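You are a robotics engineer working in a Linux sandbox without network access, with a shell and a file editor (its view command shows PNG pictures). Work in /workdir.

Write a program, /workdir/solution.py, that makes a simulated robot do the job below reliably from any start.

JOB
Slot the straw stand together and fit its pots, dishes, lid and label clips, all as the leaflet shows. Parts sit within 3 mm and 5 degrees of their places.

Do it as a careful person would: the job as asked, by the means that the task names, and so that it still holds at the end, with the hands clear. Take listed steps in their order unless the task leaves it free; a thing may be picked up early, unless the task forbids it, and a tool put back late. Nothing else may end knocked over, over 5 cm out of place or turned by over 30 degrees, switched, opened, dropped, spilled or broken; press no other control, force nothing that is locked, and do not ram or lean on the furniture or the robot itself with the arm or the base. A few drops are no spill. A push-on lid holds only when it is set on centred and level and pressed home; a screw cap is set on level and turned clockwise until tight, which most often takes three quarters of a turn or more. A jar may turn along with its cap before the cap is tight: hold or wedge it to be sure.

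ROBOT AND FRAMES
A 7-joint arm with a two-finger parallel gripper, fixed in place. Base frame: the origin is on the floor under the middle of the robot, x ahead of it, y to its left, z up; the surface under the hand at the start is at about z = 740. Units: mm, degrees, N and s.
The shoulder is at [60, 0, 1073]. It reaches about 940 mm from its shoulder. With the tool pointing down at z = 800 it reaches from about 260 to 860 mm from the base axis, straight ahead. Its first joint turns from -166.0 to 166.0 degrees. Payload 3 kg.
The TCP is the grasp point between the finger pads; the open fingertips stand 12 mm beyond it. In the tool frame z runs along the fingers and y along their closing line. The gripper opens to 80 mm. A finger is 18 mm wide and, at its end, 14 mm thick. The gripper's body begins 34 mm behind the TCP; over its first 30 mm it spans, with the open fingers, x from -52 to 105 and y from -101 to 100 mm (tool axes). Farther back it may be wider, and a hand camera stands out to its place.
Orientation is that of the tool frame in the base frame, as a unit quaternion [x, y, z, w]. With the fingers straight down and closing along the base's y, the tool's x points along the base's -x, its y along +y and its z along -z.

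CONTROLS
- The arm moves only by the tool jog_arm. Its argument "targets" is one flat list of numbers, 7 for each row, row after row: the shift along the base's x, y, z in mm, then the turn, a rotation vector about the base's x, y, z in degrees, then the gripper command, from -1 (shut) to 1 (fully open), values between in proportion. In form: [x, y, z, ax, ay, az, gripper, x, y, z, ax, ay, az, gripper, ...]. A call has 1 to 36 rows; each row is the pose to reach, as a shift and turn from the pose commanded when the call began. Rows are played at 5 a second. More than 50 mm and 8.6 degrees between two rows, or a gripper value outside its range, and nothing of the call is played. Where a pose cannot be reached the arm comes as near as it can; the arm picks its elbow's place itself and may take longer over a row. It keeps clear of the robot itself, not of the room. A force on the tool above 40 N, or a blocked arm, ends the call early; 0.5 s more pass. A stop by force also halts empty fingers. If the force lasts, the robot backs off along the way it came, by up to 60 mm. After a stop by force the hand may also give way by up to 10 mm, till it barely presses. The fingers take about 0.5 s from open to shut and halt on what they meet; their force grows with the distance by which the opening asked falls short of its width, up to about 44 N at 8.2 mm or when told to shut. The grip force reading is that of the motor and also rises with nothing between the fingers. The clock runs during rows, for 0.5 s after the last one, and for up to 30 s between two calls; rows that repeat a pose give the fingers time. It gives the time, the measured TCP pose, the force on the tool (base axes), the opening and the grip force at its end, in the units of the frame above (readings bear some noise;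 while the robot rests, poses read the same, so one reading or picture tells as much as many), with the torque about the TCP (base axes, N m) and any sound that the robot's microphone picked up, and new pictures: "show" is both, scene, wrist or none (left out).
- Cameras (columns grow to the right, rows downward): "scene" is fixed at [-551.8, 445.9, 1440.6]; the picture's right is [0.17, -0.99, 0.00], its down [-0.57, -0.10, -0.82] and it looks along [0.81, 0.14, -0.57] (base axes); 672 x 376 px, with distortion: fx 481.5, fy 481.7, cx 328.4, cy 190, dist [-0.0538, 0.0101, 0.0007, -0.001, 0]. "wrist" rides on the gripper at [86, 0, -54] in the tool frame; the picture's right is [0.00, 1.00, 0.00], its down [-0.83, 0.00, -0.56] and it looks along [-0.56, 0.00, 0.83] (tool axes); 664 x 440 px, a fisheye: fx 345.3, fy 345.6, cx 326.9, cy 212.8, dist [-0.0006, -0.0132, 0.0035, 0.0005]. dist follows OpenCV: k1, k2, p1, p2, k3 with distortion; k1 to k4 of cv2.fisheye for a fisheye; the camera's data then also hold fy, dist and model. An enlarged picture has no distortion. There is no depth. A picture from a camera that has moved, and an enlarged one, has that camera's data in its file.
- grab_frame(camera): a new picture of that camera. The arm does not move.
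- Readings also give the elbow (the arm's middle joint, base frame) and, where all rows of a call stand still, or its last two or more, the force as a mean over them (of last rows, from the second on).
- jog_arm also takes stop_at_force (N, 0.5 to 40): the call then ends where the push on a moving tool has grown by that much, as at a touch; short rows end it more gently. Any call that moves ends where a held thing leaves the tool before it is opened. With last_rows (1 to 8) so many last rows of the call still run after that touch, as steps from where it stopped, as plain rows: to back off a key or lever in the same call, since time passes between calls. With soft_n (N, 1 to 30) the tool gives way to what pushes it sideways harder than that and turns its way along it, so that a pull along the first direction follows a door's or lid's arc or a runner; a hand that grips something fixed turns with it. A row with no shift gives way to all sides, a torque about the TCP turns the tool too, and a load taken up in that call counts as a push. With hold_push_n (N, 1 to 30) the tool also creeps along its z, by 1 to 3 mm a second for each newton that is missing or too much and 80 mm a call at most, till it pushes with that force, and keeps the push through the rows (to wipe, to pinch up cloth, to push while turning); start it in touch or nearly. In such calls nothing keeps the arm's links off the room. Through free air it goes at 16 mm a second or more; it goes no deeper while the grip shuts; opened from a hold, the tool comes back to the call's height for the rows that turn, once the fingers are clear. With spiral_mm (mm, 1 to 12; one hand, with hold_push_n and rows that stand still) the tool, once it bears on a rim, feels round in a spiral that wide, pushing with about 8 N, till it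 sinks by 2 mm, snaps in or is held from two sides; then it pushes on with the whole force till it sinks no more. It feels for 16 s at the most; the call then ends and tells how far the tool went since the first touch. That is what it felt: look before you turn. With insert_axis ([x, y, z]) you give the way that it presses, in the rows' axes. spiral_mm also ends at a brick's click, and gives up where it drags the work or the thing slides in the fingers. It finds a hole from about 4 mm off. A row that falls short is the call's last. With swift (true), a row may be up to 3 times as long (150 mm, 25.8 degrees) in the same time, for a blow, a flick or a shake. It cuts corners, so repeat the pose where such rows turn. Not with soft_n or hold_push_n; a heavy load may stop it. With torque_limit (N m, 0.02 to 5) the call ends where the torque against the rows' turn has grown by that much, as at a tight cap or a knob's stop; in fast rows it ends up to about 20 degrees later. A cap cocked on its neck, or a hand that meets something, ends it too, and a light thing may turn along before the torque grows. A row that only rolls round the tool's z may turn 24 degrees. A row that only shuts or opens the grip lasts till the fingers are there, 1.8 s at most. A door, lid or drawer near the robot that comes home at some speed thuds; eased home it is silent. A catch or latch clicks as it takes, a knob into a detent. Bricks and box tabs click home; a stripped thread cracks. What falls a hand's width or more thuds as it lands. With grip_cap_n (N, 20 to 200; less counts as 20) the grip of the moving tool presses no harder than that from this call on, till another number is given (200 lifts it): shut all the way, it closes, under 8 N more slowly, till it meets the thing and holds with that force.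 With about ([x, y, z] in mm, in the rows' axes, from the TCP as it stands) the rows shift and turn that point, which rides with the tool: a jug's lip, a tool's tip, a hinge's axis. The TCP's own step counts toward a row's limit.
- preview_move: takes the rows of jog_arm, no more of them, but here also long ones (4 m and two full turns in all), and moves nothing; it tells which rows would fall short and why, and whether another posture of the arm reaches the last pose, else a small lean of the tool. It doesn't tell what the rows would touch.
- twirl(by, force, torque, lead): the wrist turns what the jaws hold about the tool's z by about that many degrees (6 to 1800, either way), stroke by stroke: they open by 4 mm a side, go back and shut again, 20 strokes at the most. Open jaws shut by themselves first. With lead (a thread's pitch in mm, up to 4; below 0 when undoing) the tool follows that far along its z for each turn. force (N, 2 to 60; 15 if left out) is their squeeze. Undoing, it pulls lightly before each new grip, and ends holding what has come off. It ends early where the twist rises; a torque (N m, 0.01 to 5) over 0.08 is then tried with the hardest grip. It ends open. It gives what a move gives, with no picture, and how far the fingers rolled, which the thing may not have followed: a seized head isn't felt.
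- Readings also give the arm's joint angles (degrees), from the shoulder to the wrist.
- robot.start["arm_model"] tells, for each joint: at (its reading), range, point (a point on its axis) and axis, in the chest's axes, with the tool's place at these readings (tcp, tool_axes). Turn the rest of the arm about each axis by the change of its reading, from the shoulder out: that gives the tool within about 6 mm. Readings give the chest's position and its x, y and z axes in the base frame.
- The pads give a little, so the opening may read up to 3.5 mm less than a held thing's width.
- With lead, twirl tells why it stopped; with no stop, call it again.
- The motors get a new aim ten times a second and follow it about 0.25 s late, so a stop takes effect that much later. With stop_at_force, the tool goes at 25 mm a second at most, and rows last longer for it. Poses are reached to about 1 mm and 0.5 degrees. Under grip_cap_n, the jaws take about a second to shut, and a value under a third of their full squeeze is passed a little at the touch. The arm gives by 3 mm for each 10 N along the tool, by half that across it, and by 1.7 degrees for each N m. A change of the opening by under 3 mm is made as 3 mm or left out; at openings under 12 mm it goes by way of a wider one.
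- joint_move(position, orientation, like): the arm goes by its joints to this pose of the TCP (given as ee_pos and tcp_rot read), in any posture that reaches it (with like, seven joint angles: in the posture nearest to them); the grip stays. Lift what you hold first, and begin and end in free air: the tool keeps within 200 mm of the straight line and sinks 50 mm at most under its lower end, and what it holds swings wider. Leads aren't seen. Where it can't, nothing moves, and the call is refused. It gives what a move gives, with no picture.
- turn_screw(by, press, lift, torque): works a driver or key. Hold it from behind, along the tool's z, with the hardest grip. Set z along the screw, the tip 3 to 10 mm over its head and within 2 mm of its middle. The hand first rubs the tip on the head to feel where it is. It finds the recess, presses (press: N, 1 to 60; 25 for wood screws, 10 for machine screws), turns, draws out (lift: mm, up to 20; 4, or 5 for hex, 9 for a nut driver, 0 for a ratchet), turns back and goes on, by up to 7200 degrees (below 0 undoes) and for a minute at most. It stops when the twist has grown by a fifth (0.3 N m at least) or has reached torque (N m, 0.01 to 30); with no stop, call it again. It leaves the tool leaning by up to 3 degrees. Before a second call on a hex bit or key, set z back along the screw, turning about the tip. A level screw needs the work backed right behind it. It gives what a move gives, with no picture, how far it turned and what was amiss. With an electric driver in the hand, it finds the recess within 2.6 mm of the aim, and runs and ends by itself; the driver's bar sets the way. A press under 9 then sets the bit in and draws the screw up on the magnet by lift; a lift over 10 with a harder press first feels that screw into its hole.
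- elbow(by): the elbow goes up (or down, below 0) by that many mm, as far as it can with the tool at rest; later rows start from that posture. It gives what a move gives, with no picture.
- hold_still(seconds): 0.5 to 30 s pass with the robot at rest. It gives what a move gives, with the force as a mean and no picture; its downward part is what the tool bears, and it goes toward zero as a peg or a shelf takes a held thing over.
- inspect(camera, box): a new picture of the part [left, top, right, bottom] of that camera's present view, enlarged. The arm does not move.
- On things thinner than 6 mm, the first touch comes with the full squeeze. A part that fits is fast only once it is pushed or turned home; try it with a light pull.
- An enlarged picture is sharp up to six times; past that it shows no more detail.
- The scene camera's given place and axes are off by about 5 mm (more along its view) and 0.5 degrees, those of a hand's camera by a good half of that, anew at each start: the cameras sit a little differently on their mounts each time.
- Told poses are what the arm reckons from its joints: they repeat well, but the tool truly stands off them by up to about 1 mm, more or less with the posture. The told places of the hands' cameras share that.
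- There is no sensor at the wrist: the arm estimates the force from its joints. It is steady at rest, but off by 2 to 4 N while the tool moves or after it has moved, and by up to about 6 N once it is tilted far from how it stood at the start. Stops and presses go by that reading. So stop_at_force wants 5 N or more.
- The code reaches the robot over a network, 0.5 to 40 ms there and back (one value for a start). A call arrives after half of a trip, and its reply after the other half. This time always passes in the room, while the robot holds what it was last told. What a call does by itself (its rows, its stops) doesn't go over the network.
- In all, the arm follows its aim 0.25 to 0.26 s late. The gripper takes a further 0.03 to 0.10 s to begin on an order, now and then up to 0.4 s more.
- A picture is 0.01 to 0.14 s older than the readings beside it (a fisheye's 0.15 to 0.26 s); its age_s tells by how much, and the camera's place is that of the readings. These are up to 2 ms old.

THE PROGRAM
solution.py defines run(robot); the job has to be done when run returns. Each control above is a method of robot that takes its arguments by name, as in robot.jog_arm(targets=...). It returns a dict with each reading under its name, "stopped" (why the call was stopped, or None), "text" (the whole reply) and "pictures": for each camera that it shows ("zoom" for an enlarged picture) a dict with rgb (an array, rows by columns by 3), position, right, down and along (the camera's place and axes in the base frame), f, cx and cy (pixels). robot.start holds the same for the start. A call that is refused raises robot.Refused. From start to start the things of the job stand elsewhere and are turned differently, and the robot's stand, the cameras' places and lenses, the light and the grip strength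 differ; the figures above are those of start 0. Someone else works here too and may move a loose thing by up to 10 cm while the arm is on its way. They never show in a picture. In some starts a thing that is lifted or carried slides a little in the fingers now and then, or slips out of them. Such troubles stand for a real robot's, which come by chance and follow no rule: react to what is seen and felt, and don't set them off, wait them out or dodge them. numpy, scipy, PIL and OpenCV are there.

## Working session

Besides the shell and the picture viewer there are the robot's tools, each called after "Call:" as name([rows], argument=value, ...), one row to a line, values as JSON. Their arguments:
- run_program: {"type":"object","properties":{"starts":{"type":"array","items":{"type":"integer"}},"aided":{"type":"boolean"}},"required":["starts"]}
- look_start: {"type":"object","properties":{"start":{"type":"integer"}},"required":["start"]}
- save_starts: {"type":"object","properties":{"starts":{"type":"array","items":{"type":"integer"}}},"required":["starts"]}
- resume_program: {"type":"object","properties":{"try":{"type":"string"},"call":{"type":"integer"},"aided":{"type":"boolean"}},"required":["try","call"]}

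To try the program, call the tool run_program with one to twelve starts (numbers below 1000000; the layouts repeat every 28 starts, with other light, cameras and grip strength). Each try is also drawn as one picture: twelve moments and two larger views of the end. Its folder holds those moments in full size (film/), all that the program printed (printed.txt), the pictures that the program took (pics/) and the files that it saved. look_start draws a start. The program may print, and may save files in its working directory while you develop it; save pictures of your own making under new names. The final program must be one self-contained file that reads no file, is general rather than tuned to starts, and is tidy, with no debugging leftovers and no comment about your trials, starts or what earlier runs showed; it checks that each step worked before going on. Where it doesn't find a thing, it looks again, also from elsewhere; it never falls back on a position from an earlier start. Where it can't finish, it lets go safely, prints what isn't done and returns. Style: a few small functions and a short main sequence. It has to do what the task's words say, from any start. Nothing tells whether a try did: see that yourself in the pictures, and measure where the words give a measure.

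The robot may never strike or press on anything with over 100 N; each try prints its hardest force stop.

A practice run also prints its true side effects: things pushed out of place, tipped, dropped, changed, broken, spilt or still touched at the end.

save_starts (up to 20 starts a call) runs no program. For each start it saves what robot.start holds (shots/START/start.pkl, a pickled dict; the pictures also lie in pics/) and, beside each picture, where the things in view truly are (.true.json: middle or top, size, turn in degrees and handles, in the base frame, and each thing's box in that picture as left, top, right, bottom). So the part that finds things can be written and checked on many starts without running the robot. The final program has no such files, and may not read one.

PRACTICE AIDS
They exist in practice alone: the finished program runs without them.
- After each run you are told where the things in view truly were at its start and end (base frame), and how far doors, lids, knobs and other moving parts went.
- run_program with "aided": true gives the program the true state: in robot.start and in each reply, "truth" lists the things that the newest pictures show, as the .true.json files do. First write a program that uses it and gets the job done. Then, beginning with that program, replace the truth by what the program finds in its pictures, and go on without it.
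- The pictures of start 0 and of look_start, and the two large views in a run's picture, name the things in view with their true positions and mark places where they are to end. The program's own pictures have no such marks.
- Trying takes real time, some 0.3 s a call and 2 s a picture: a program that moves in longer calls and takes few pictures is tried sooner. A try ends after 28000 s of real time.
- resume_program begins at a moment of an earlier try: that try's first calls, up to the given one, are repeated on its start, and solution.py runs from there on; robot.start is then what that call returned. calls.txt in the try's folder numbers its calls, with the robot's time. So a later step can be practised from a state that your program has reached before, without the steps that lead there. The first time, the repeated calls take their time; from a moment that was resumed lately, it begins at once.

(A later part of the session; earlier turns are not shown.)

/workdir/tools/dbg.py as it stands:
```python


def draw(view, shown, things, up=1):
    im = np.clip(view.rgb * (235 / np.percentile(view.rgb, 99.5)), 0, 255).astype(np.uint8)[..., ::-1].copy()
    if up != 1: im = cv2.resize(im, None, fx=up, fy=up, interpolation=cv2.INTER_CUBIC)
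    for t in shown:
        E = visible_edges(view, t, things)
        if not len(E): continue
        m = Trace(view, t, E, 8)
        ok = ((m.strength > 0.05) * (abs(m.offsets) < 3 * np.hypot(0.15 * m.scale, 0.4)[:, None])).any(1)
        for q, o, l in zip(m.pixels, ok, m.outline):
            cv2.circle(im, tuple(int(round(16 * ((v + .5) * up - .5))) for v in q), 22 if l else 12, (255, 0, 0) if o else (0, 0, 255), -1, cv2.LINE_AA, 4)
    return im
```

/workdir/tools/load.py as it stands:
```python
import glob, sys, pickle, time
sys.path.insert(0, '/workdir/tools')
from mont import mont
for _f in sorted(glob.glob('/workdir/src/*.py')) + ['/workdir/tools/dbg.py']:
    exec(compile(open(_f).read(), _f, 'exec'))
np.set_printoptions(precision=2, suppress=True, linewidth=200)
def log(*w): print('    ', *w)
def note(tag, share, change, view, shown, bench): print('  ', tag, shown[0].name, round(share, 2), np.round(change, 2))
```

View /tmp/leaf_r.png

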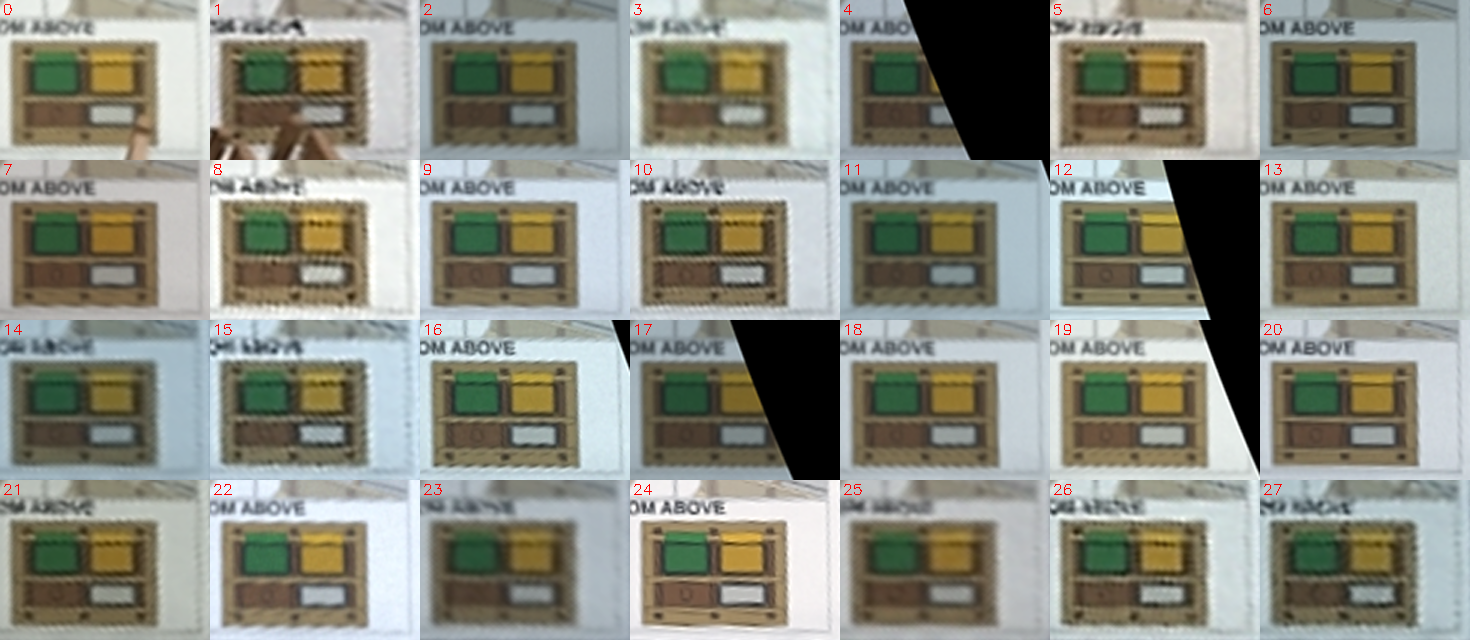

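Call:
run_program(starts=[3022,3024,3054,3085,3115,3145,3176,3207,3238,3272])

```text
start 3022: the program ran to its end; ended at 986 s after 480 calls; force stops 0; side effects: none; picture: runs/032_start3022/film.png
truly, at the start (base frame, mm): stand base middle [568.0, 520.0, 749.0], turned -130.0 degrees; cross panel middle [422.0, 715.0, 798.0], turned -41.0 degrees; low slotted board middle [730.0, 283.0, 766.0], turned -70.0 degrees; cross panel middle [461.0, 681.0, 798.0], turned -41.0 degrees; medium slotted board middle [779.0, 300.0, 781.0], turned -70.0 degrees; cross panel middle [500.0, 647.0, 798.0], turned -41.0 degrees; tall slotted board middle [827.0, 318.0, 808.0], turned -70.0 degrees; green straw pot middle [224.0, 652.0, 790.0], turned -49.0 degrees; sugar dish middle [480.0, 329.0, 763.0], turned 7.0 degrees; green label clip middle [242.0, 491.0, 757.0], turned 112.0 degrees; yellow straw pot middle [146.0, 601.0, 790.0], turned -5.0 degrees; sugar dish middle [659.0, 182.0, 763.0], turned -64.0 degrees; yellow label clip middle [371.0, 546.0, 757.0], turned -77.0 degrees; dish lid middle [343.0, 427.0, 754.0], turned -66.0 degrees; panel rest middle [461.0, 681.0, 751.0], turned 49.0 degrees
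truly, at the end (base frame, mm): stand base middle [533.0, 497.0, 749.0], turned -128.0 degrees; cross panel middle [533.0, 497.0, 798.0], turned 52.0 degrees; low slotted board middle [576.0, 463.0, 776.0], turned 51.0 degrees; cross panel middle [481.0, 431.0, 798.0], turned 52.0 degrees; medium slotted board middle [540.0, 492.0, 791.0], turned -128.0 degrees; cross panel middle [585.0, 563.0, 798.0], turned 52.0 degrees; tall slotted board middle [491.0, 530.0, 818.0], turned 52.0 degrees; green straw pot middle [279.0, 646.0, 790.0], turned -48.0 degrees; sugar dish middle [480.0, 329.0, 763.0], turned 7.0 degrees; green label clip middle [242.0, 491.0, 757.0], turned 112.0 degrees; yellow straw pot middle [146.0, 601.0, 790.0], turned -5.0 degrees; sugar dish middle [659.0, 182.0, 763.0], turned -64.0 degrees; yellow label clip middle [371.0, 546.0, 757.0], turned -77.0 degrees; dish lid middle [343.0, 427.0, 754.0], turned -66.0 degrees; panel rest middle [461.0, 681.0, 751.0], turned 49.0 degrees; board rest middle [777.0, 300.0, 751.0], turned -70.0 degrees
medium board: it is not home
green pot: it is not where it was
green pot: the green pot is not to be seen
green pot: the green pot is not to be seen
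green pot: the green pot is not to be seen
green pot: the green pot is not to be seen
green pot: the green pot is not to be seen
green pot: the green pot is not to be seen
Stopped: the green pot could not be placed. Not fitted: green pot, yellow pot, dish, dish, lid, green clip, yellow clip

start 3024: the program ran to its end; ended at 780 s after 396 calls; force stops 0; side effects: none; picture: runs/032_start3024/film.png
truly, at the start (base frame, mm): stand base middle [457.0, 560.0, 749.0], turned -155.0 degrees; cross panel middle [189.0, 699.0, 798.0], turned -66.0 degrees; low slotted board middle [532.0, 290.0, 766.0], turned -46.0 degrees; cross panel middle [211.0, 651.0, 798.0], turned -66.0 degrees; medium slotted board middle [570.0, 326.0, 781.0], turned -46.0 degrees; cross panel middle [232.0, 604.0, 798.0], turned -66.0 degrees; tall slotted board middle [607.0, 362.0, 808.0], turned -46.0 degrees; green straw pot middle [180.0, 395.0, 790.0], turned -9.0 degrees; sugar dish middle [361.0, 211.0, 763.0], turned 155.0 degrees; green label clip middle [-18.0, 641.0, 757.0], turned 144.0 degrees; yellow straw pot middle [108.0, 760.0, 790.0], turned 125.0 degrees; sugar dish middle [270.0, 455.0, 763.0], turned -32.0 degrees; yellow label clip middle [34.0, 680.0, 757.0], turned -126.0 degrees; dish lid middle [299.0, 288.0, 754.0], turned -68.0 degrees; panel rest middle [211.0, 651.0, 751.0], turned 24.0 degrees
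truly, at the end (base frame, mm): stand base middle [459.0, 556.0, 749.0], turned -156.0 degrees; cross panel middle [460.0, 556.0, 798.0], turned -156.0 degrees; low slotted board middle [437.0, 605.0, 776.0], turned -156.0 degrees; cross panel middle [536.0, 590.0, 798.0], turned -156.0 degrees; medium slotted board middle [457.0, 563.0, 791.0], turned 24.0 degrees; cross panel middle [383.0, 521.0, 798.0], turned -156.0 degrees; tall slotted board middle [482.0, 506.0, 818.0], turned -156.0 degrees; green straw pot middle [507.0, 551.0, 808.0], turned 24.0 degrees; sugar dish middle [408.0, 567.0, 781.0], turned -156.0 degrees; green label clip middle [519.0, 523.0, 883.0], turned -156.0 degrees; yellow straw pot middle [430.0, 517.0, 808.0], turned -156.0 degrees; sugar dish middle [485.0, 600.0, 781.0], turned -156.0 degrees; yellow label clip middle [442.0, 489.0, 883.0], turned 24.0 degrees; dish lid middle [486.0, 601.0, 811.0], turned -156.0 degrees; board rest middle [569.0, 326.0, 751.0], turned -47.0 degrees; panel rest middle [210.0, 652.0, 751.0], turned 23.0 degrees
low board: stopped in row 4: the held thing left the tool; the commanded pose is now the measured one
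The stand is built.

start 3054: the program ran to its end; ended at 665 s after 352 calls; force stops 0; side effects: none; picture: runs/032_start3054/film.png
truly, at the start (base frame, mm): stand base middle [434.0, 364.0, 749.0], turned -49.0 degrees; cross panel middle [311.0, 667.0, 798.0], turned -40.0 degrees; low slotted board middle [649.0, 154.0, 766.0], turned -47.0 degrees; cross panel middle [351.0, 634.0, 798.0], turned -40.0 degrees; medium slotted board middle [687.0, 190.0, 781.0], turned -47.0 degrees; cross panel middle [390.0, 600.0, 798.0], turned -40.0 degrees; tall slotted board middle [725.0, 226.0, 808.0], turned -47.0 degrees; green straw pot middle [306.0, 298.0, 790.0], turned 153.0 degrees; sugar dish middle [682.0, 471.0, 763.0], turned -63.0 degrees; green label clip middle [506.0, 533.0, 757.0], turned -7.0 degrees; yellow straw pot middle [241.0, 505.0, 790.0], turned 179.0 degrees; sugar dish middle [637.0, 46.0, 763.0], turned 66.0 degrees; yellow label clip middle [169.0, 782.0, 757.0], turned 68.0 degrees; dish lid middle [565.0, 139.0, 754.0], turned 151.0 degrees; board rest middle [687.0, 190.0, 751.0], turned -47.0 degrees
truly, at the end (base frame, mm): stand base middle [431.0, 361.0, 749.0], turned -49.0 degrees; cross panel middle [431.0, 361.0, 798.0], turned 131.0 degrees; low slotted board middle [471.0, 396.0, 776.0], turned 131.0 degrees; cross panel middle [486.0, 297.0, 798.0], turned 131.0 degrees; medium slotted board middle [437.0, 366.0, 791.0], turned 131.0 degrees; cross panel middle [375.0, 424.0, 798.0], turned 131.0 degrees; tall slotted board middle [390.0, 325.0, 818.0], turned 131.0 degrees; green straw pot middle [441.0, 314.0, 808.0], turned -49.0 degrees; sugar dish middle [426.0, 413.0, 781.0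], turned 131.0 degrees; green label clip middle [416.0, 294.0, 883.0], turned 131.0 degrees; yellow straw pot middle [386.0, 377.0, 808.0], turned -49.0 degrees; yellow label clip middle [362.0, 357.0, 883.0], turned 131.0 degrees; dish lid middle [481.0, 349.0, 811.0], turned -49.0 degrees; panel rest middle [351.0, 634.0, 751.0], turned 50.0 degrees
The stand is built.

start 3085: the program ran to its end; ended at 634 s after 340 calls; force stops 0; side effects: none; picture: runs/032_start3085/film.png
truly, at the start (base frame, mm): stand base middle [411.0, 448.0, 749.0], turned -47.0 degrees; cross panel middle [190.0, 624.0, 798.0], turned -43.0 degrees; low slotted board middle [585.0, 194.0, 766.0], turned -20.0 degrees; cross panel middle [228.0, 589.0, 798.0], turned -43.0 degrees; medium slotted board middle [603.0, 243.0, 781.0], turned -20.0 degrees; cross panel middle [266.0, 554.0, 798.0], turned -43.0 degrees; tall slotted board middle [621.0, 292.0, 808.0], turned -20.0 degrees; green straw pot middle [-24.0, 576.0, 790.0], turned 111.0 degrees; sugar dish middle [417.0, 125.0, 763.0], turned 101.0 degrees; green label clip middle [196.0, 448.0, 757.0], turned 175.0 degrees; yellow straw pot middle [131.0, 508.0, 790.0], turned 108.0 degrees; sugar dish middle [498.0, 54.0, 763.0], turned 61.0 degrees; yellow label clip middle [13.0, 665.0, 757.0], turned -87.0 degrees; dish lid middle [255.0, 386.0, 754.0], turned 91.0 degrees; board rest middle [603.0, 243.0, 751.0], turned -20.0 degrees
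truly, at the end (base frame, mm): stand base middle [408.0, 444.0, 749.0], turned -47.0 degrees; cross panel middle [408.0, 444.0, 798.0], turned 133.0 degrees; low slotted board middle [447.0, 480.0, 776.0], turned 133.0 degrees; cross panel middle [465.0, 382.0, 798.0], turned 133.0 degrees; medium slotted board middle [413.0, 449.0, 791.0], turned -47.0 degrees; cross panel middle [351.0, 505.0, 798.0], turned 133.0 degrees; tall slotted board middle [368.0, 407.0, 818.0], turned -47.0 degrees; green straw pot middle [419.0, 398.0, 808.0], turned -47.0 degrees; sugar dish middle [402.0, 496.0, 781.0], turned 133.0 degrees; green label clip middle [397.0, 376.0, 883.0], turned 133.0 degrees; yellow straw pot middle [362.0, 459.0, 808.0], turned -47.0 degrees; yellow label clip middle [339.0, 439.0, 883.0], turned -47.0 degrees; dish lid middle [458.0, 433.0, 811.0], turned -47.0 degrees; panel rest middle [228.0, 589.0, 751.0], turned 47.0 degrees
The stand is built.

start 3115: the program ran to its end; ended at 932 s after 456 calls; force stops 0; side effects: none; picture: runs/032_start3115/film.png
truly, at the start (base frame, mm): stand base middle [597.0, 344.0, 749.0], turned 139.0 degrees; cross panel middle [389.0, 538.0, 798.0], turned -42.0 degrees; low slotted board middle [744.0, 97.0, 766.0], turned -52.0 degrees; cross panel middle [427.0, 503.0, 798.0], turned -42.0 degrees; medium slotted board middle [785.0, 129.0, 781.0], turned -52.0 degrees; cross panel middle [465.0, 468.0, 798.0], turned -42.0 degrees; tall slotted board middle [825.0, 161.0, 808.0], turned -52.0 degrees; green straw pot middle [266.0, 471.0, 790.0], turned -87.0 degrees; sugar dish middle [451.0, 253.0, 763.0], turned -137.0 degrees; green label clip middle [574.0,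 568.0, 757.0], turned -29.0 degrees; yellow straw pot middle [453.0, 654.0, 790.0], turned -139.0 degrees; sugar dish middle [845.0, 428.0, 763.0], turned -34.0 degrees; yellow label clip middle [387.0, 352.0, 757.0], turned -11.0 degrees; dish lid middle [568.0, 186.0, 754.0], turned 144.0 degrees; board rest middle [785.0, 129.0, 751.0], turned -52.0 degrees
truly, at the end (base frame, mm): stand base middle [593.0, 341.0, 749.0], turned 138.0 degrees; cross panel middle [247.0, 706.0, 790.0], turned -30.0 degrees; low slotted board middle [220.0, 659.0, 768.0], turned -30.0 degrees; cross panel middle [175.0, 748.0, 790.0], turned -30.0 degrees; medium slotted board middle [243.0, 699.0, 783.0], turned 150.0 degrees; cross panel middle [320.0, 663.0, 790.0], turned -30.0 degrees; tall slotted board middle [274.0, 752.0, 810.0], turned -30.0 degrees; green straw pot middle [266.0, 471.0, 790.0], turned -87.0 degrees; sugar dish middle [451.0, 253.0, 763.0], turned -137.0 degrees; green label clip middle [574.0, 568.0, 757.0], turned -29.0 degrees; yellow straw pot middle [453.0, 654.0, 790.0], turned -139.0 degrees; sugar dish middle [121.0, 579.0, 763.0], turned 91.0 degrees; yellow label clip middle [387.0, 352.0, 757.0], turned -11.0 degrees; dish lid middle [568.0, 186.0, 754.0], turned 144.0 degrees; panel rest middle [427.0, 503.0, 751.0], turned 48.0 degrees
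medium board: it is not home
low board: it does not go in
low board: the stand is not where it was
low board: the base is not to be seen
low board: the base is not to be seen
low board: the base is not to be seen
low board: the base is not to be seen
low board: the base is not to be seen
low board: the base is not to be seen
Stopped: the low board could not be placed. Not fitted: low board, green pot, yellow pot, dish, dish, lid, green clip, yellow clip

start 3145: the program ran to its end; ended at 653 s after 344 calls; force stops 0; side effects: none; picture: runs/032_start3145/film.png
truly, at the start (base frame, mm): stand base middle [823.0, -178.0, 749.0], turned -91.0 degrees; cross panel middle [779.0, 130.0, 798.0], turned -84.0 degrees; low slotted board middle [674.0, -442.0, 766.0], turned -70.0 degrees; cross panel middle [784.0, 79.0, 798.0], turned -84.0 degrees; medium slotted board middle [723.0, -424.0, 781.0], turned -70.0 degrees; cross panel middle [790.0, 27.0, 798.0], turned -84.0 degrees; tall slotted board middle [772.0, -407.0, 808.0], turned -70.0 degrees; green straw pot middle [754.0, 293.0, 790.0], turned -177.0 degrees; sugar dish middle [583.0, -261.0, 763.0], turned -69.0 degrees; green label clip middle [608.0, -86.0, 757.0], turned 56.0 degrees; yellow straw pot middle [620.0, 64.0, 790.0], turned 102.0 degrees; sugar dish middle [589.0, -401.0, 763.0], turned 89.0 degrees; yellow label clip middle [813.0, 212.0, 757.0], turned -65.0 degrees; dish lid middle [661.0, -181.0, 754.0], turned 112.0 degrees; panel rest middle [784.0, 79.0, 751.0], turned 6.0 degrees
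truly, at the end (base frame, mm): stand base middle [781.0, -169.0, 749.0], turned -91.0 degrees; cross panel middle [782.0, -169.0, 798.0], turned -91.0 degrees; low slotted board middle [728.0, -168.0, 776.0], turned 89.0 degrees; cross panel middle [783.0, -85.0, 798.0], turned -91.0 degrees; medium slotted board middle [774.0, -169.0, 791.0], turned -91.0 degrees; cross panel middle [780.0, -253.0, 798.0], turned -91.0 degrees; tall slotted board middle [836.0, -170.0, 818.0], turned -91.0 degrees; green straw pot middle [805.0, -127.0, 808.0], turned -91.0 degrees; sugar dish middle [752.0, -127.0, 781.0], turned 89.0 degrees; green label clip middle [836.0, -127.0, 883.0], turned 89.0 degrees; yellow straw pot middle [803.0, -211.0, 808.0], turned -92.0 degrees; sugar dish middle [749.0, -210.0, 781.0], turned 89.0 degrees; yellow label clip middle [835.0, -212.0, 883.0], turned -91.0 degrees; dish lid middle [751.0, -126.0, 811.0], turned 89.0 degrees; board rest middle [723.0, -425.0, 751.0], turned -70.0 degrees; panel rest middle [784.0, 79.0, 751.0], turned 6.0 degrees
The stand is built.

start 3176: the program ran to its end; ended at 614 s after 331 calls; force stops 0; side effects: none; picture: runs/032_start3176/film.png
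truly, at the start (base frame, mm): stand base middle [640.0, 228.0, 749.0], turned 57.0 degrees; cross panel middle [355.0, 395.0, 798.0], turned -43.0 degrees; low slotted board middle [745.0, 0.0, 766.0], turned -71.0 degrees; cross panel middle [393.0, 360.0, 798.0], turned -43.0 degrees; medium slotted board middle [794.0, 17.0, 781.0], turned -71.0 degrees; cross panel middle [431.0, 325.0, 798.0], turned -43.0 degrees; tall slotted board middle [843.0, 34.0, 808.0], turned -71.0 degrees; green straw pot middle [433.0, 178.0, 790.0], turned 168.0 degrees; sugar dish middle [618.0, -57.0, 763.0], turned -51.0 degrees; green label clip middle [471.0, 488.0, 757.0], turned -94.0 degrees; yellow straw pot middle [173.0, 405.0, 790.0], turned 134.0 degrees; sugar dish middle [702.0, -171.0, 763.0], turned 141.0 degrees; yellow label clip middle [616.0, 434.0, 757.0], turned 135.0 degrees; dish lid middle [498.0, 70.0, 754.0], turned -49.0 degrees
truly, at the end (base frame, mm): stand base middle [637.0, 228.0, 749.0], turned 58.0 degrees; cross panel middle [637.0, 228.0, 798.0], turned -122.0 degrees; low slotted board middle [591.0, 257.0, 776.0], turned -122.0 degrees; cross panel middle [682.0, 299.0, 798.0], turned -122.0 degrees; medium slotted board middle [630.0, 233.0, 791.0], turned -122.0 degrees; cross panel middle [592.0, 157.0, 798.0], turned -122.0 degrees; tall slotted board middle [683.0, 199.0, 818.0], turned 58.0 degrees; green straw pot middle [679.0, 251.0, 808.0], turned -122.0 degrees; sugar dish middle [588.0, 209.0, 781.0], turned -123.0 degrees; green label clip middle [705.0, 235.0, 883.0], turned -122.0 degrees; yellow straw pot middle [634.0, 181.0, 808.0], turned -122.0 degrees; sugar dish middle [634.0, 281.0, 781.0], turned 58.0 degrees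; yellow label clip middle [661.0, 165.0, 883.0], turned -122.0 degrees; dish lid middle [634.0, 280.0, 811.0], turned -122.0 degrees; board rest middle [794.0, 17.0, 751.0], turned -71.0 degrees
The stand is built.

start 3207: the program ran to its end; ended at 726 s after 374 calls; force stops 0; side effects: none; picture: runs/032_start3207/film.png
truly, at the start (base frame, mm): stand base middle [491.0, 433.0, 749.0], turned -64.0 degrees; cross panel middle [269.0, 673.0, 798.0], turned -52.0 degrees; low slotted board middle [695.0, 250.0, 766.0], turned -45.0 degrees; cross panel middle [301.0, 632.0, 798.0], turned -52.0 degrees; medium slotted board middle [732.0, 286.0, 781.0], turned -45.0 degrees; cross panel middle [333.0, 591.0, 798.0], turned -52.0 degrees; tall slotted board middle [769.0, 323.0, 808.0], turned -45.0 degrees; green straw pot middle [660.0, 552.0, 790.0], turned 149.0 degrees; sugar dish middle [588.0, 265.0, 763.0], turned -52.0 degrees; green label clip middle [553.0, 611.0, 757.0], turned -33.0 degrees; yellow straw pot middle [277.0, 810.0, 790.0], turned -24.0 degrees; sugar dish middle [793.0, 439.0, 763.0], turned -23.0 degrees; yellow label clip middle [171.0, 702.0, 757.0], turned -151.0 degrees; dish lid middle [636.0, 146.0, 754.0], turned 105.0 degrees; panel rest middle [301.0, 632.0, 751.0], turned 38.0 degrees
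truly, at the end (base frame, mm): stand base middle [484.0, 430.0, 749.0], turned -64.0 degrees; cross panel middle [484.0, 430.0, 798.0], turned 116.0 degrees; low slotted board middle [533.0, 454.0, 776.0], turned 116.0 degrees; cross panel middle [522.0, 355.0, 798.0], turned 116.0 degrees; medium slotted board middle [491.0, 434.0, 791.0], turned -64.0 degrees; cross panel middle [447.0, 505.0, 798.0], turned 116.0 degrees; tall slotted board middle [436.0, 406.0, 818.0], turned 116.0 degrees; green straw pot middle [482.0, 382.0, 808.0], turned 116.0 degrees; green label clip middle [455.0, 369.0, 883.0], turned -64.0 degrees; yellow straw pot middle [445.0, 458.0, 808.0], turned 116.0 degrees; sugar dish middle [493.0, 481.0, 781.0], turned 116.0 degrees; yellow label clip middle [418.0, 445.0, 883.0], turned -64.0 degrees; dish lid middle [531.0, 406.0, 811.0], turned -64.0 degrees; panel rest middle [301.0, 632.0, 751.0], turned 38.0 degrees
The stand is built.

start 3238: the program ran to its end; ended at 662 s after 341 calls; force stops 0; side effects: none; picture: runs/032_start3238/film.png
truly, at the start (base frame, mm): stand base middle [581.0, 355.0, 749.0], turned -30.0 degrees; cross panel middle [370.0, 552.0, 798.0], turned -37.0 degrees; low slotted board middle [743.0, 135.0, 766.0], turned -60.0 degrees; cross panel middle [412.0, 520.0, 798.0], turned -37.0 degrees; medium slotted board middle [788.0, 161.0, 781.0], turned -60.0 degrees; cross panel middle [454.0, 489.0, 798.0], turned -37.0 degrees; tall slotted board middle [833.0, 187.0, 808.0], turned -60.0 degrees; green straw pot middle [355.0, 384.0, 790.0], turned -44.0 degrees; sugar dish middle [640.0, 17.0, 763.0], turned -32.0 degrees; green label clip middle [517.0, 590.0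, 757.0], turned 96.0 degrees; yellow straw pot middle [235.0, 618.0, 790.0], turned 105.0 degrees; sugar dish middle [659.0, 103.0, 763.0], turned 132.0 degrees; yellow label clip middle [369.0, 715.0, 757.0], turned -102.0 degrees; dish lid middle [273.0, 452.0, 754.0], turned -127.0 degrees; panel rest middle [412.0, 520.0, 751.0], turned 53.0 degrees
truly, at the end (base frame, mm): stand base middle [578.0, 350.0, 749.0], turned -29.0 degrees; cross panel middle [578.0, 351.0, 798.0], turned 150.0 degrees; low slotted board middle [605.0, 397.0, 776.0], turned 150.0 degrees; cross panel middle [651.0, 309.0, 798.0], turned 150.0 degrees; medium slotted board middle [582.0, 357.0, 791.0], turned 150.0 degrees; cross panel middle [505.0, 392.0, 798.0], turned 151.0 degrees; tall slotted board middle [552.0, 303.0, 818.0], turned 150.0 degrees; green straw pot middle [603.0, 310.0, 808.0], turned -30.0 degrees; sugar dish middle [630.0, 356.0, 781.0], turned -30.0 degrees; green label clip middle [587.0, 283.0, 883.0], turned 150.0 degrees; yellow straw pot middle [530.0, 351.0, 808.0], turned -30.0 degrees; sugar dish middle [557.0, 398.0, 781.0], turned 150.0 degrees; yellow label clip middle [514.0, 325.0, 883.0], turned -30.0 degrees; dish lid middle [630.0, 356.0, 811.0], turned 150.0 degrees; panel rest middle [412.0, 521.0, 751.0], turned 53.0 degrees; board rest middle [788.0, 161.0, 751.0], turned -60.0 degrees
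The stand is built.

start 3272: the program ran to its end; ended at 681 s after 353 calls; force stops 0; side effects: none; picture: runs/032_start3272/film.png
truly, at the start (base frame, mm): stand base middle [651.0, 294.0, 749.0], turned -56.0 degrees; cross panel middle [406.0, 515.0, 798.0], turned -12.0 degrees; low slotted board middle [880.0, 130.0, 766.0], turned -18.0 degrees; cross panel middle [457.0, 505.0, 798.0], turned -12.0 degrees; medium slotted board middle [896.0, 179.0, 781.0], turned -18.0 degrees; cross panel middle [508.0, 495.0, 798.0], turned -12.0 degrees; tall slotted board middle [913.0, 229.0, 808.0], turned -18.0 degrees; green straw pot middle [249.0, 483.0, 790.0], turned -155.0 degrees; sugar dish middle [591.0, 124.0, 763.0], turned 163.0 degrees; green label clip middle [296.0, 576.0, 757.0], turned 48.0 degrees; yellow straw pot middle [353.0, 345.0, 790.0], turned 26.0 degrees; sugar dish middle [716.0, 40.0, 763.0], turned 98.0 degrees; yellow label clip middle [691.0, 473.0, 757.0], turned -32.0 degrees; dish lid middle [469.0, 263.0, 754.0], turned -26.0 degrees
truly, at the end (base frame, mm): stand base middle [647.0, 291.0, 749.0], turned -56.0 degrees; cross panel middle [647.0, 291.0, 798.0], turned 124.0 degrees; low slotted board middle [692.0, 322.0, 776.0], turned 124.0 degrees; cross panel middle [694.0, 222.0, 798.0], turned 124.0 degrees; medium slotted board middle [654.0, 296.0, 791.0], turned -56.0 degrees; cross panel middle [600.0, 361.0, 798.0], turned 124.0 degrees; tall slotted board middle [603.0, 261.0, 818.0], turned 124.0 degrees; green straw pot middle [652.0, 244.0, 808.0], turned 124.0 degrees; sugar dish middle [649.0, 343.0, 781.0], turned -56.0 degrees; green label clip middle [626.0, 227.0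, 883.0], turned 124.0 degrees; yellow straw pot middle [605.0, 313.0, 808.0], turned 124.0 degrees; sugar dish middle [697.0, 275.0, 781.0], turned 124.0 degrees; yellow label clip middle [580.0, 296.0, 883.0], turned -56.0 degrees; dish lid middle [697.0, 275.0, 811.0], turned -56.0 degrees; panel rest middle [457.0, 505.0, 751.0], turned 78.0 degrees
The stand is built.
```

```bash
cd /workdir && cp solution.py /tmp/solution_032.py && ls tools && cat tools/res.py tools/x7.py | head -120; cat tools/mkdev.sh
```

```text
dbg.py
dev.py
devlib.py
drop.py
e1.py
e2.py
e3.py
e4.py
e5.py
e5.sh
e6.py
e7.py
e8.py
e9.py
ev.py
fk.py
h1.py
h2.py
h3.py
h4.py
h5.py
h6.py
h7.py
h8.py
hunts.py
judge.py
layouts.py
lg.sh
load.py
mk.sh
mkdev.sh
mkfinal.sh
mont.py
rect.py
res.py
rp.py
s26.py
t1.py
t10.py
t11.py
t2.py
t3.py
t4.py
t5.py
t6.py
t7.py
t8.py
t9.py
tb.py
tb2.py
tr.py
v1.py
v2.py
x1.py
x2.py
x3.py
x4.py
x5.py
x6.py
x7.py
# prints code that restores the bench as it was at a picture of a run
exec(open('/workdir/tools/ev.py').read())
run,n=sys.argv[1],int(sys.argv[2]); d,S=states(run); st=S[n]
first=min(k for k in S if all(t[2] for t in S[k]['things']))
b,_=replay(run,first); table=table_of(run,b)
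L=lambda a:np.round(a,6).tolist()
print(f'''
# resume at call {st['call']}
def restore(robot):
    start = robot.grab_frame(camera='wrist'); start['pictures']['scene'] = robot.grab_frame(camera='scene')['pictures']['scene']
    robot.start = {{**robot.start, **start}}
    b = Bench(robot); every = [b.base, b.leaflet] + b.rests + b.parts
    for t, (pose, par, known) in zip(every, {[(L(p),a,k) for p,a,k in st['things']]}):
        t.pose = np.array(pose); t.parent = HAND if par == 'hand' else None if par is None else every[par]
        if known: b.things.append(t)
    CAMERA.pose, View.cast, b.table = np.array({L(st['camera'])}), np.array({L(st['cast'])}), np.array({L(table)}, np.float32)
    b.arm.opening = {round(st['gap'])}; COUNT[0] = 200
    return b
''')


def _run(robot):
    b = restore(robot)
    try:
        persevere(install, b, b.parts[WHICH])
    finally:
        withdraw(b)
#!/bin/bash
cd /workdir; tools/mk.sh tools/dbg.py tools/judge.py tools/dev.py "$@"
```

View /workdir/runs/032_start3022/film.png

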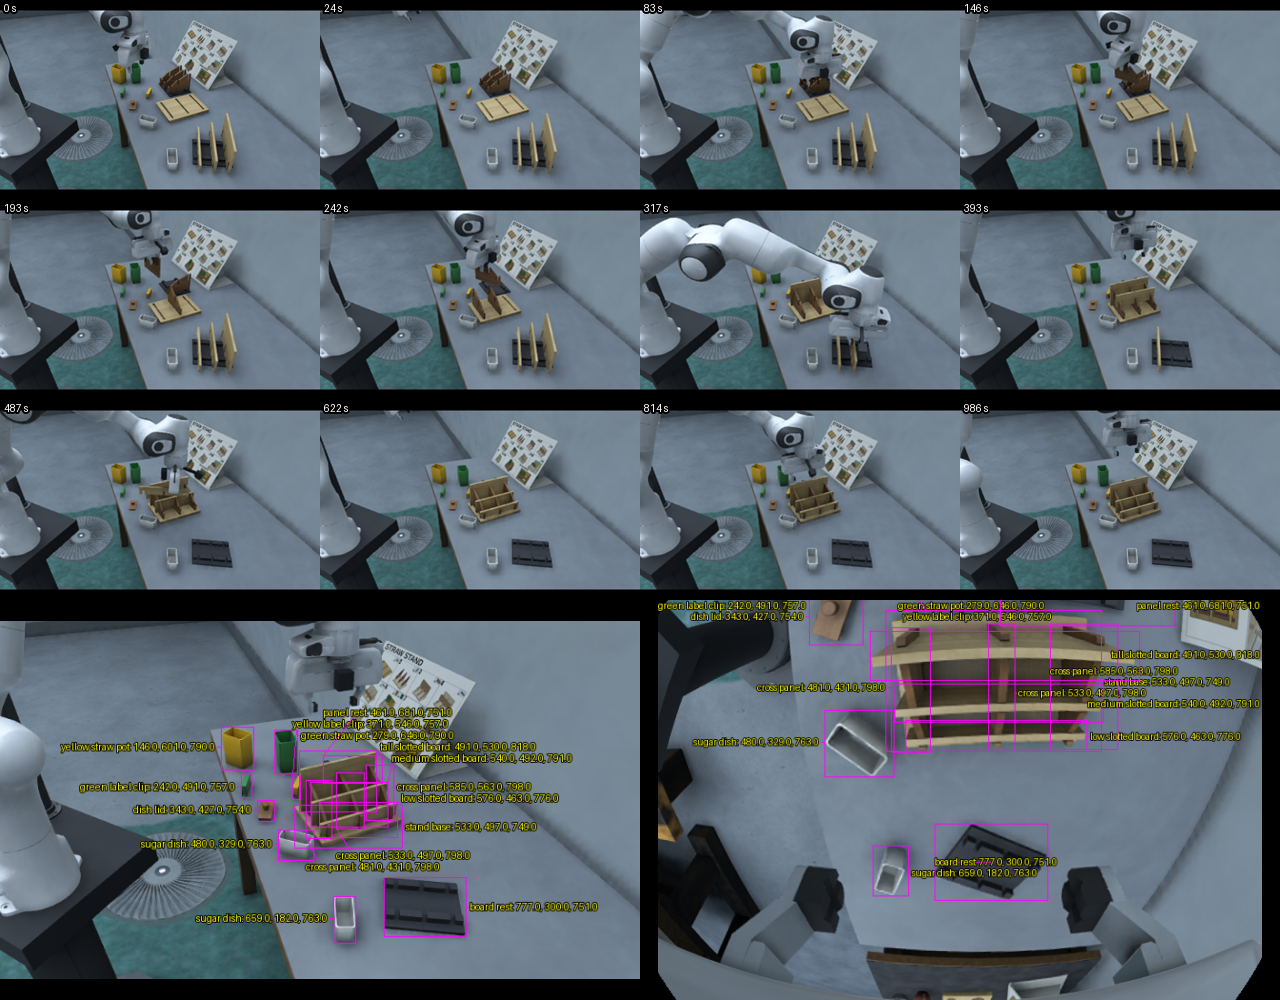

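View /workdir/runs/032_start3115/film.png

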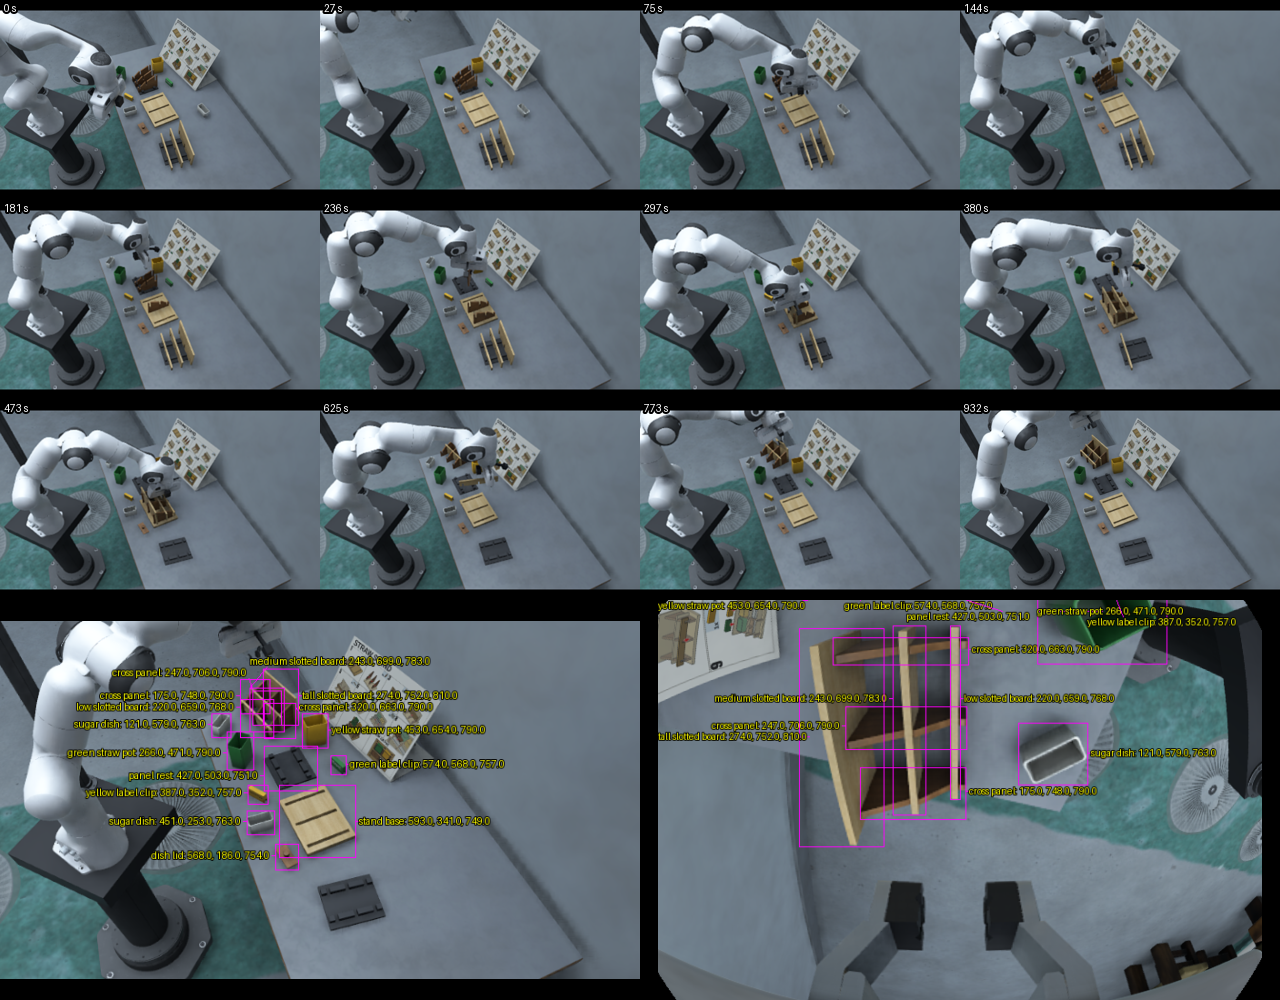

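```bash
cd /workdir && head -c 1500 runs/032_start3115/calls.txt; echo; echo ...; awk 'NR>=205 && NR<=300' runs/032_start3115/calls.txt | cut -c1-200; ls runs/032_start3115/pics | grep png | tr '\n' ' '
```

```text
1 5.5 s jog_arm
2 6.5 s hold_still
3 6.5 s grab_frame
4 9.0 s jog_arm
5 10.0 s hold_still
6 10.1 s grab_frame
7 12.6 s jog_arm
8 13.6 s hold_still
9 13.6 s grab_frame
10 16.1 s jog_arm
11 17.1 s hold_still
12 17.1 s grab_frame
13 19.7 s jog_arm
14 20.7 s hold_still
15 20.7 s grab_frame
16 23.2 s jog_arm
17 24.3 s hold_still
18 24.3 s grab_frame
19 26.8 s jog_arm
20 27.8 s hold_still
21 27.8 s grab_frame
22 56.6 s jog_arm
23 57.6 s hold_still
24 57.6 s inspect
25 59.3 s jog_arm
26 60.4 s hold_still
27 60.4 s inspect
28 64.5 s jog_arm
29 65.5 s hold_still
30 65.5 s inspect
31 69.7 s jog_arm
32 70.7 s hold_still
33 70.7 s inspect
34 74.8 s jog_arm
35 75.8 s hold_still
36 75.8 s inspect
37 110.8 s jog_arm
38 112.1 s jog_arm
39 113.1 s hold_still
40 113.2 s grab_frame
41 116.3 s jog_arm
42 117.3 s hold_still
43 117.3 s inspect
44 119.7 s jog_arm
45 121.0 s jog_arm
46 122.4 s jog_arm
47 127.3 s jog_arm
48 131.2 s jog_arm
49 132.2 s hold_still
50 132.2 s inspect
51 133.2 s jog_arm
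52 134.3 s hold_still
53 134.3 s inspect
54 136.6 s jog_arm
55 137.9 s jog_arm
56 139.4 s jog_arm
57 143.8 s jog_arm
58 144.8 s hold_still
59 144.8 s grab_frame
60 146.6 s jog_arm
61 147.6 s hold_still
62 147.6 s inspect
63 150.0 s jog_arm
64 151.3 s jog_arm
65 152.7 s jog_arm
66 157.6 s jog_arm
67 160.5 s jog_arm
68 161.5 s hold_still
69 161.5 s inspect
70 163.6 s jog_arm
71 164.6 s hold_still
72 164.6 s inspect
73 168.9 s jog_arm
74 170.3 s jog_arm
75 171.8 s jog_arm
76 176.7 s jog_arm
77 177.8 s jog_arm
...
205 397.8 s grab_frame
206 399.8 s jog_arm
207 400.8 s hold_still
208 400.8 s inspect
209 403.4 s jog_arm
210 404.7 s jog_arm
211 406.0 s jog_arm
212 407.7 s jog_arm
213 408.7 s hold_still
214 408.7 s inspect
215 410.6 s jog_arm
216 411.6 s hold_still
217 411.6 s inspect
218 416.1 s jog_arm
219 417.4 s jog_arm
220 418.9 s jog_arm
221 423.8 s jog_arm
222 427.3 s jog_arm
223 428.3 s hold_still
224 428.3 s inspect
225 432.3 s jog_arm
226 433.3 s hold_still
227 433.3 s grab_frame
228 435.3 s jog_arm
229 436.3 s hold_still
230 436.4 s inspect
231 438.8 s jog_arm
232 440.1 s jog_arm
233 441.4 s jog_arm
234 446.6 s jog_arm
235 449.5 s jog_arm
236 450.5 s hold_still
237 450.5 s inspect
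238 452.6 s jog_arm
239 453.6 s hold_still
240 453.6 s inspect
241 457.6 s jog_arm
242 461.9 s jog_arm
243 463.4 s jog_arm
244 464.3 s jog_arm
245 465.3 s hold_still
246 465.4 s inspect
247 466.7 s jog_arm
248 467.7 s hold_still
249 467.8 s inspect
250 469.0 s jog_arm
251 470.0 s hold_still
252 470.0 s inspect
253 473.0 s jog_arm
254 476.8 s jog_arm
255 478.1 s jog_arm
256 479.1 s jog_arm
257 480.1 s hold_still
258 480.1 s inspect
259 483.2 s jog_arm
260 487.0 s jog_arm
261 488.3 s jog_arm
262 491.2 s jog_arm
263 497.4 s jog_arm
264 500.3 s jog_arm
265 504.8 s jog_arm
266 506.1 s jog_arm
267 507.6 s jog_arm
268 512.5 s jog_arm
269 513.8 s jog_arm
270 514.8 s hold_still
271 514.8 s grab_frame
272 519.6 s jog_arm
273 520.6 s hold_still
274 520.6 s grab_frame
275 524.3 s jog_arm
276 525.4 s hold_still
277 525.4 s grab_frame
278 529.3 s jog_arm
279 530.3 s hold_still
280 530.3 s grab_frame
281 547.3 s jog_arm
282 548.4 s hold_still
283 548.4 s inspect
284 552.5 s jog_arm
285 553.5 s hold_still
286 553.5 s inspect
287 557.5 s jog_arm
288 558.5 s hold_still
289 558.5 s inspect
290 562.8 s jog_arm
291 563.8 s hold_still
292 563.8 s inspect
293 569.1 s jog_arm
294 570.1 s hold_still
295 570.1 s grab_frame
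296 572.1 s jog_arm
297 573.1 s hold_still
298 573.1 s inspect
299 575.7 s jog_arm
300 577.0 s jog_arm
000_scene.png 000_wrist.png 004_wrist.png 007_wrist.png 011_wrist.png 014_wrist.png 018_wrist.png 021_wrist.png 025_wrist.png 029_zoom.png 032_zoom.png 036_zoom.png 040_zoom.png 044_zoom.png 049_wrist.png 053_zoom.png 061_zoom.png 065_zoom.png 072_wrist.png 075_zoom.png 084_zoom.png 087_zoom.png 095_zoom.png 099_wrist.png 102_zoom.png 110_zoom.png 113_zoom.png 116_zoom.png 124_zoom.png 128_wrist.png 131_zoom.png 139_zoom.png 142_zoom.png 150_zoom.png 155_wrist.png 158_zoom.png 166_zoom.png 169_zoom.png 177_zoom.png 180_wrist.png 183_zoom.png 190_zoom.png 193_zoom.png 200_zoom.png 204_zoom.png 209_wrist.png 212_wrist.png 215_wrist.png 218_wrist.png 222_zoom.png 225_zoom.png 228_zoom.png 231_zoom.png 234_wrist.png 238_zoom.png 244_zoom.png 247_zoom.png 255_zoom.png 258_wrist.png 261_zoom.png 269_zoom.png 272_zoom.png 278_zoom.png 281_zoom.png 284_zoom.png 291_zoom.png 305_wrist.png 308_wrist.png 311_wrist.png 315_wrist.png 318_zoom.png 321_zoom.png 325_zoom.png 328_zoom.png 331_wrist.png 334_zoom.png 342_zoom.png 346_wrist.png 349_wrist.png 352_wrist.png 355_wrist.png 360_wrist.png 363_wrist.png 366_wrist.png 369_wrist.png 373_wrist.png 376_wrist.png 379_wrist.png 383_wrist.png 386_wrist.png 389_wrist.png 392_wrist.png 397_wrist.png 400_wrist.png 403_wrist.png 406_wrist.png 411_wrist.png 414_wrist.png 417_wrist.png 420_wrist.png 424_wrist.png 427_wrist.png 430_wrist.png 433_wrist.png 437_wrist.png 440_wrist.png 443_wrist.png 447_wrist.png 451_wrist.png 454_wrist.png 457_wrist.png 460_wrist.png 463_wrist.png 466_wrist.png 470_wrist.png 474_wrist.png 477_wrist.png 480_wrist.png 483_wrist.png 486_wrist.png 489_wrist.png 492_wrist.png 
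```

```bash
cd /workdir && cat tools/dbg.py tools/dev.py tools/ev.py tools/rp.py tools/mk.sh; cat runs/032_start3115/pics/031_zoom.json
```

```text
def draw(view, shown, things, up=1):
    im = np.clip(view.rgb * (235 / np.percentile(view.rgb, 99.5)), 0, 255).astype(np.uint8)[..., ::-1].copy()
    if up != 1: im = cv2.resize(im, None, fx=up, fy=up, interpolation=cv2.INTER_CUBIC)
    for t in shown:
        E = visible_edges(view, t, things)
        if not len(E): continue
        m = Trace(view, t, E, 8)
        ok = ((m.strength > 0.05) * (abs(m.offsets) < 3 * np.hypot(0.15 * m.scale, 0.4)[:, None])).any(1)
        for q, o, l in zip(m.pixels, ok, m.outline):
            cv2.circle(im, tuple(int(round(16 * ((v + .5) * up - .5))) for v in q), 22 if l else 12, (255, 0, 0) if o else (0, 0, 255), -1, cv2.LINE_AA, 4)
    return im


# ---- development aids
import pickle, time, traceback
np.set_printoptions(precision=2, suppress=True, linewidth=200)
COUNT, BENCH, STATES, SEEN_AT, CLOCK = [0], [], {}, {}, {}
def log(*words):
    print('    ', *words, flush=True)
def note(tag, share, change, view, shown, bench):
    print('  %3d %s %s %.2f %s t=%.0f' % (view.number, tag, shown[0].name, share, np.round(change, 2), bench.arm.reply['time_s']), flush=True)
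    cv2.imwrite('d%03d_%s.jpg' % (view.number, tag.split()[0]), draw(view, shown, bench.things))
def state(tag, arm):
    r = arm.reply
    print('      ', tag, 'F', r['contact_force'], 'gap', r['finger_gap'], 'j', np.round(r['joint angles']).astype(int).tolist(), (r['stopped'] or '')[:18], flush=True)
class Proxy:
    def __init__(self, robot):
        self.robot, self.start, self.Refused, self.calls = robot, robot.start, robot.Refused, 0
        self.truth(robot.start)
    def truth(self, r):
        held = [p for p in BENCH[0].parts if p.parent is HAND] if BENCH else []
        mine = {'cross panel': 'panel', 'sugar dish': 'dish', 'dish lid': 'lid', 'stand base': 'base'}
        for t in r.get('truth', []):
            name = mine.get(t['name'], ' '.join(t['name'].split()[::2]) if len(t['name'].split()) == 3 else t['name'])
            same = [x for x in BENCH[0].things if x.name == name and x.pose is not None] if BENCH else []
            if same and COUNT[0] > 12:
                x = min(same, key=lambda x: norm(middle_of(x) - t['centre'])); e = (t['centre'] - middle_of(x)) @ x.world()[:3, :3]
                tilt = np.degrees(np.arccos(min(x.world()[2, 2], 1)))
                if (norm(e) > (5 if x in held else 12) or abs(tilt - t['tilt']) > 2.5) and norm(SEEN_AT.get(x, 0) - np.r_[t['centre'], t['tilt']]) > 4:
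                    SEEN_AT[x] = np.r_[t['centre'], t['tilt']]
                    print('   TRUTH', name, 'held' * (x in held), 'off', e.round(), 'at', t['centre'], 'yaw', t['yaw'], 'tilt', t['tilt'], 'believed', round(tilt), 'pic', COUNT[0] + 1)
    def __getattr__(self, name):
        def call(**kw):
            t0 = time.time(); r = getattr(self.robot, name)(**kw); self.calls += 1
            CLOCK[name] = CLOCK.get(name, 0) + time.time() - t0
            extra = [l for l in r['text'].split('\n') if any(w in l for w in ('sound', 'heard', 'micro', 'click', 'thud'))]
            if extra or (r['stopped'] and 'changed by as much' not in r['stopped']): print('   EVENT call', self.calls, 't=%.0f' % r['time_s'], r['stopped'], extra, r['ee_pos'], 'gap', r['finger_gap'])
            if r['pictures']: self.truth(r); COUNT[0] += 1; self.last = r
            return r
        return call
_view, _init, _run = Arm.view, Bench.__init__, run
def view_hook(self, picture):
    v = _view(self, picture); v.number = COUNT[0]
    if BENCH:
        b = BENCH[0]; every = [b.base, b.leaflet] + b.rests + b.parts
        STATES[v.number] = dict(picture={k: x for k, x in picture.items() if k != 'rgb'}, gap=self.gap, camera=CAMERA.pose, cast=View.cast, hand=HAND.pose, call=self.robot.calls,
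            things=[(t.pose, 'hand' if t.parent is HAND else every.index(t.parent) if t.parent else None, t in b.things) for t in every], truth=self.robot.last.get('truth'))
    return v
def init_hook(self, robot):
    _init(self, robot); BENCH.append(self)
Arm.view, Bench.__init__ = view_hook, init_hook
def run(robot):
    t0 = time.time()
    try: _run(Proxy(robot))
    except Exception: print(traceback.format_exc())
    seen = {(t['name'], tuple(t['centre']), t['yaw'], t['tilt']) for camera in ('scene', 'wrist') for t in robot.grab_frame(camera=camera).get('truth', [])}
    print('VERDICT', judge(list(seen)))
    pickle.dump(STATES, open('states.pkl', 'wb'))
    print('real %.0f s' % (time.time() - t0), {k: round(v) for k, v in CLOCK.items()})
    print(' ' * 3000)
exec(open('/workdir/tools/rp.py').read())
import re
INV={v:k for k,v in NAMES.items()}
def ops(run):
    d,S=states(run); out=[]
    for l in open(d+'/printed.txt'):
        m=re.match(r' +(\d+) (measured|in hand|stand|checked) ([a-z ]+) (\d\.\d+) ',l)
        if m and int(m[1]) in S: out.append((int(m[1]),m[2],m[3],float(m[4])))
    return out
def truth_err(run,n,t):
    c=middle_of(t); W=t.world()
    L=[x for x in states(run)[1][n]['truth'] or [] if x['name']==INV[t.name]]
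    if not L: return np.full(5,np.nan)
    x=min(L,key=lambda x:norm(x['centre']-c))
    e=(c-x['centre'])@W[:3,:3]
    return np.r_[e,(heading(W[:,0])-x['yaw']-90*(t.name=='panel')+90)%180-90,np.degrees(np.arccos(min(W[2,2],1)))-x['tilt']]
def target(b,op,name):
    if op=='stand': return b.base
    if op=='in hand': return [p for p in b.parts if p.parent is HAND][0]
    return min((p for p in b.parts if p.name==name),key=lambda p:norm((middle_of(p)-HAND.pose[:3,3])[:2]) if op=='measured' else -b.parts.index(p)*(p.parent is b.base))

_T={}
def table_of(run,b0):
    if run not in _T:
        r=R(); r.start=pickle.load(open('/workdir/shots/%d/start.pkl'%(int(run.split('start')[1])%28),'rb')); hp=HAND.pose; bearing=Bench(r).bearing; HAND.pose=hp
        n0=min(states(run)[1]); _T[run]=table_outline([view_of(run,n) for n in range(n0,n0+7)],corners_of(*b0.things),bearing)
    return _T[run]
exec(open('/workdir/tools/load.py').read()); exec(open('/workdir/tools/layouts.py').read())
class R: pass
_B={}
def bench_for(s):
    if s not in _B:
        r=R(); r.start=pickle.load(open(f'/workdir/shots/{s%28}/start.pkl','rb')); _B[s]=Bench(r)
    return _B[s]
_S={}
def states(run):
    d=glob.glob(f'/workdir/runs/{run}')[0]
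    if d not in _S: _S[d]=pickle.load(open(d+'/states.pkl','rb'))
    return d,_S[d]
def view_of(run,n):
    d,S=states(run); st=S[n]; pic=dict(st['picture']); pic['rgb']=cv2.imread(sorted(glob.glob(d+'/pics/*.png'),key=lambda f:int(f.split('/')[-1].split('_')[0]))[n+1])[...,::-1]
    v=View(pic,st['gap']); v.number=n; return v
def replay(run,n):
    d,S=states(run); st=S[n]; b=bench_for(0)
    every=[b.base,b.leaflet]+b.rests+b.parts; b.things=[]
    for t,(pose,par,known) in zip(every,st['things']):
        t.pose=pose; t.parent=HAND if par=='hand' else None if par is None else every[par]
        if known: b.things.append(t)
    CAMERA.pose,View.cast,HAND.pose=st['camera'],st['cast'],st['hand']
    return b,view_of(run,n)
#!/bin/bash
cd /workdir; cat src/*.py "$@" > solution.py; python3 -m py_compile solution.pycat: runs/032_start3115/pics/031_zoom.json: No such file or directory
```

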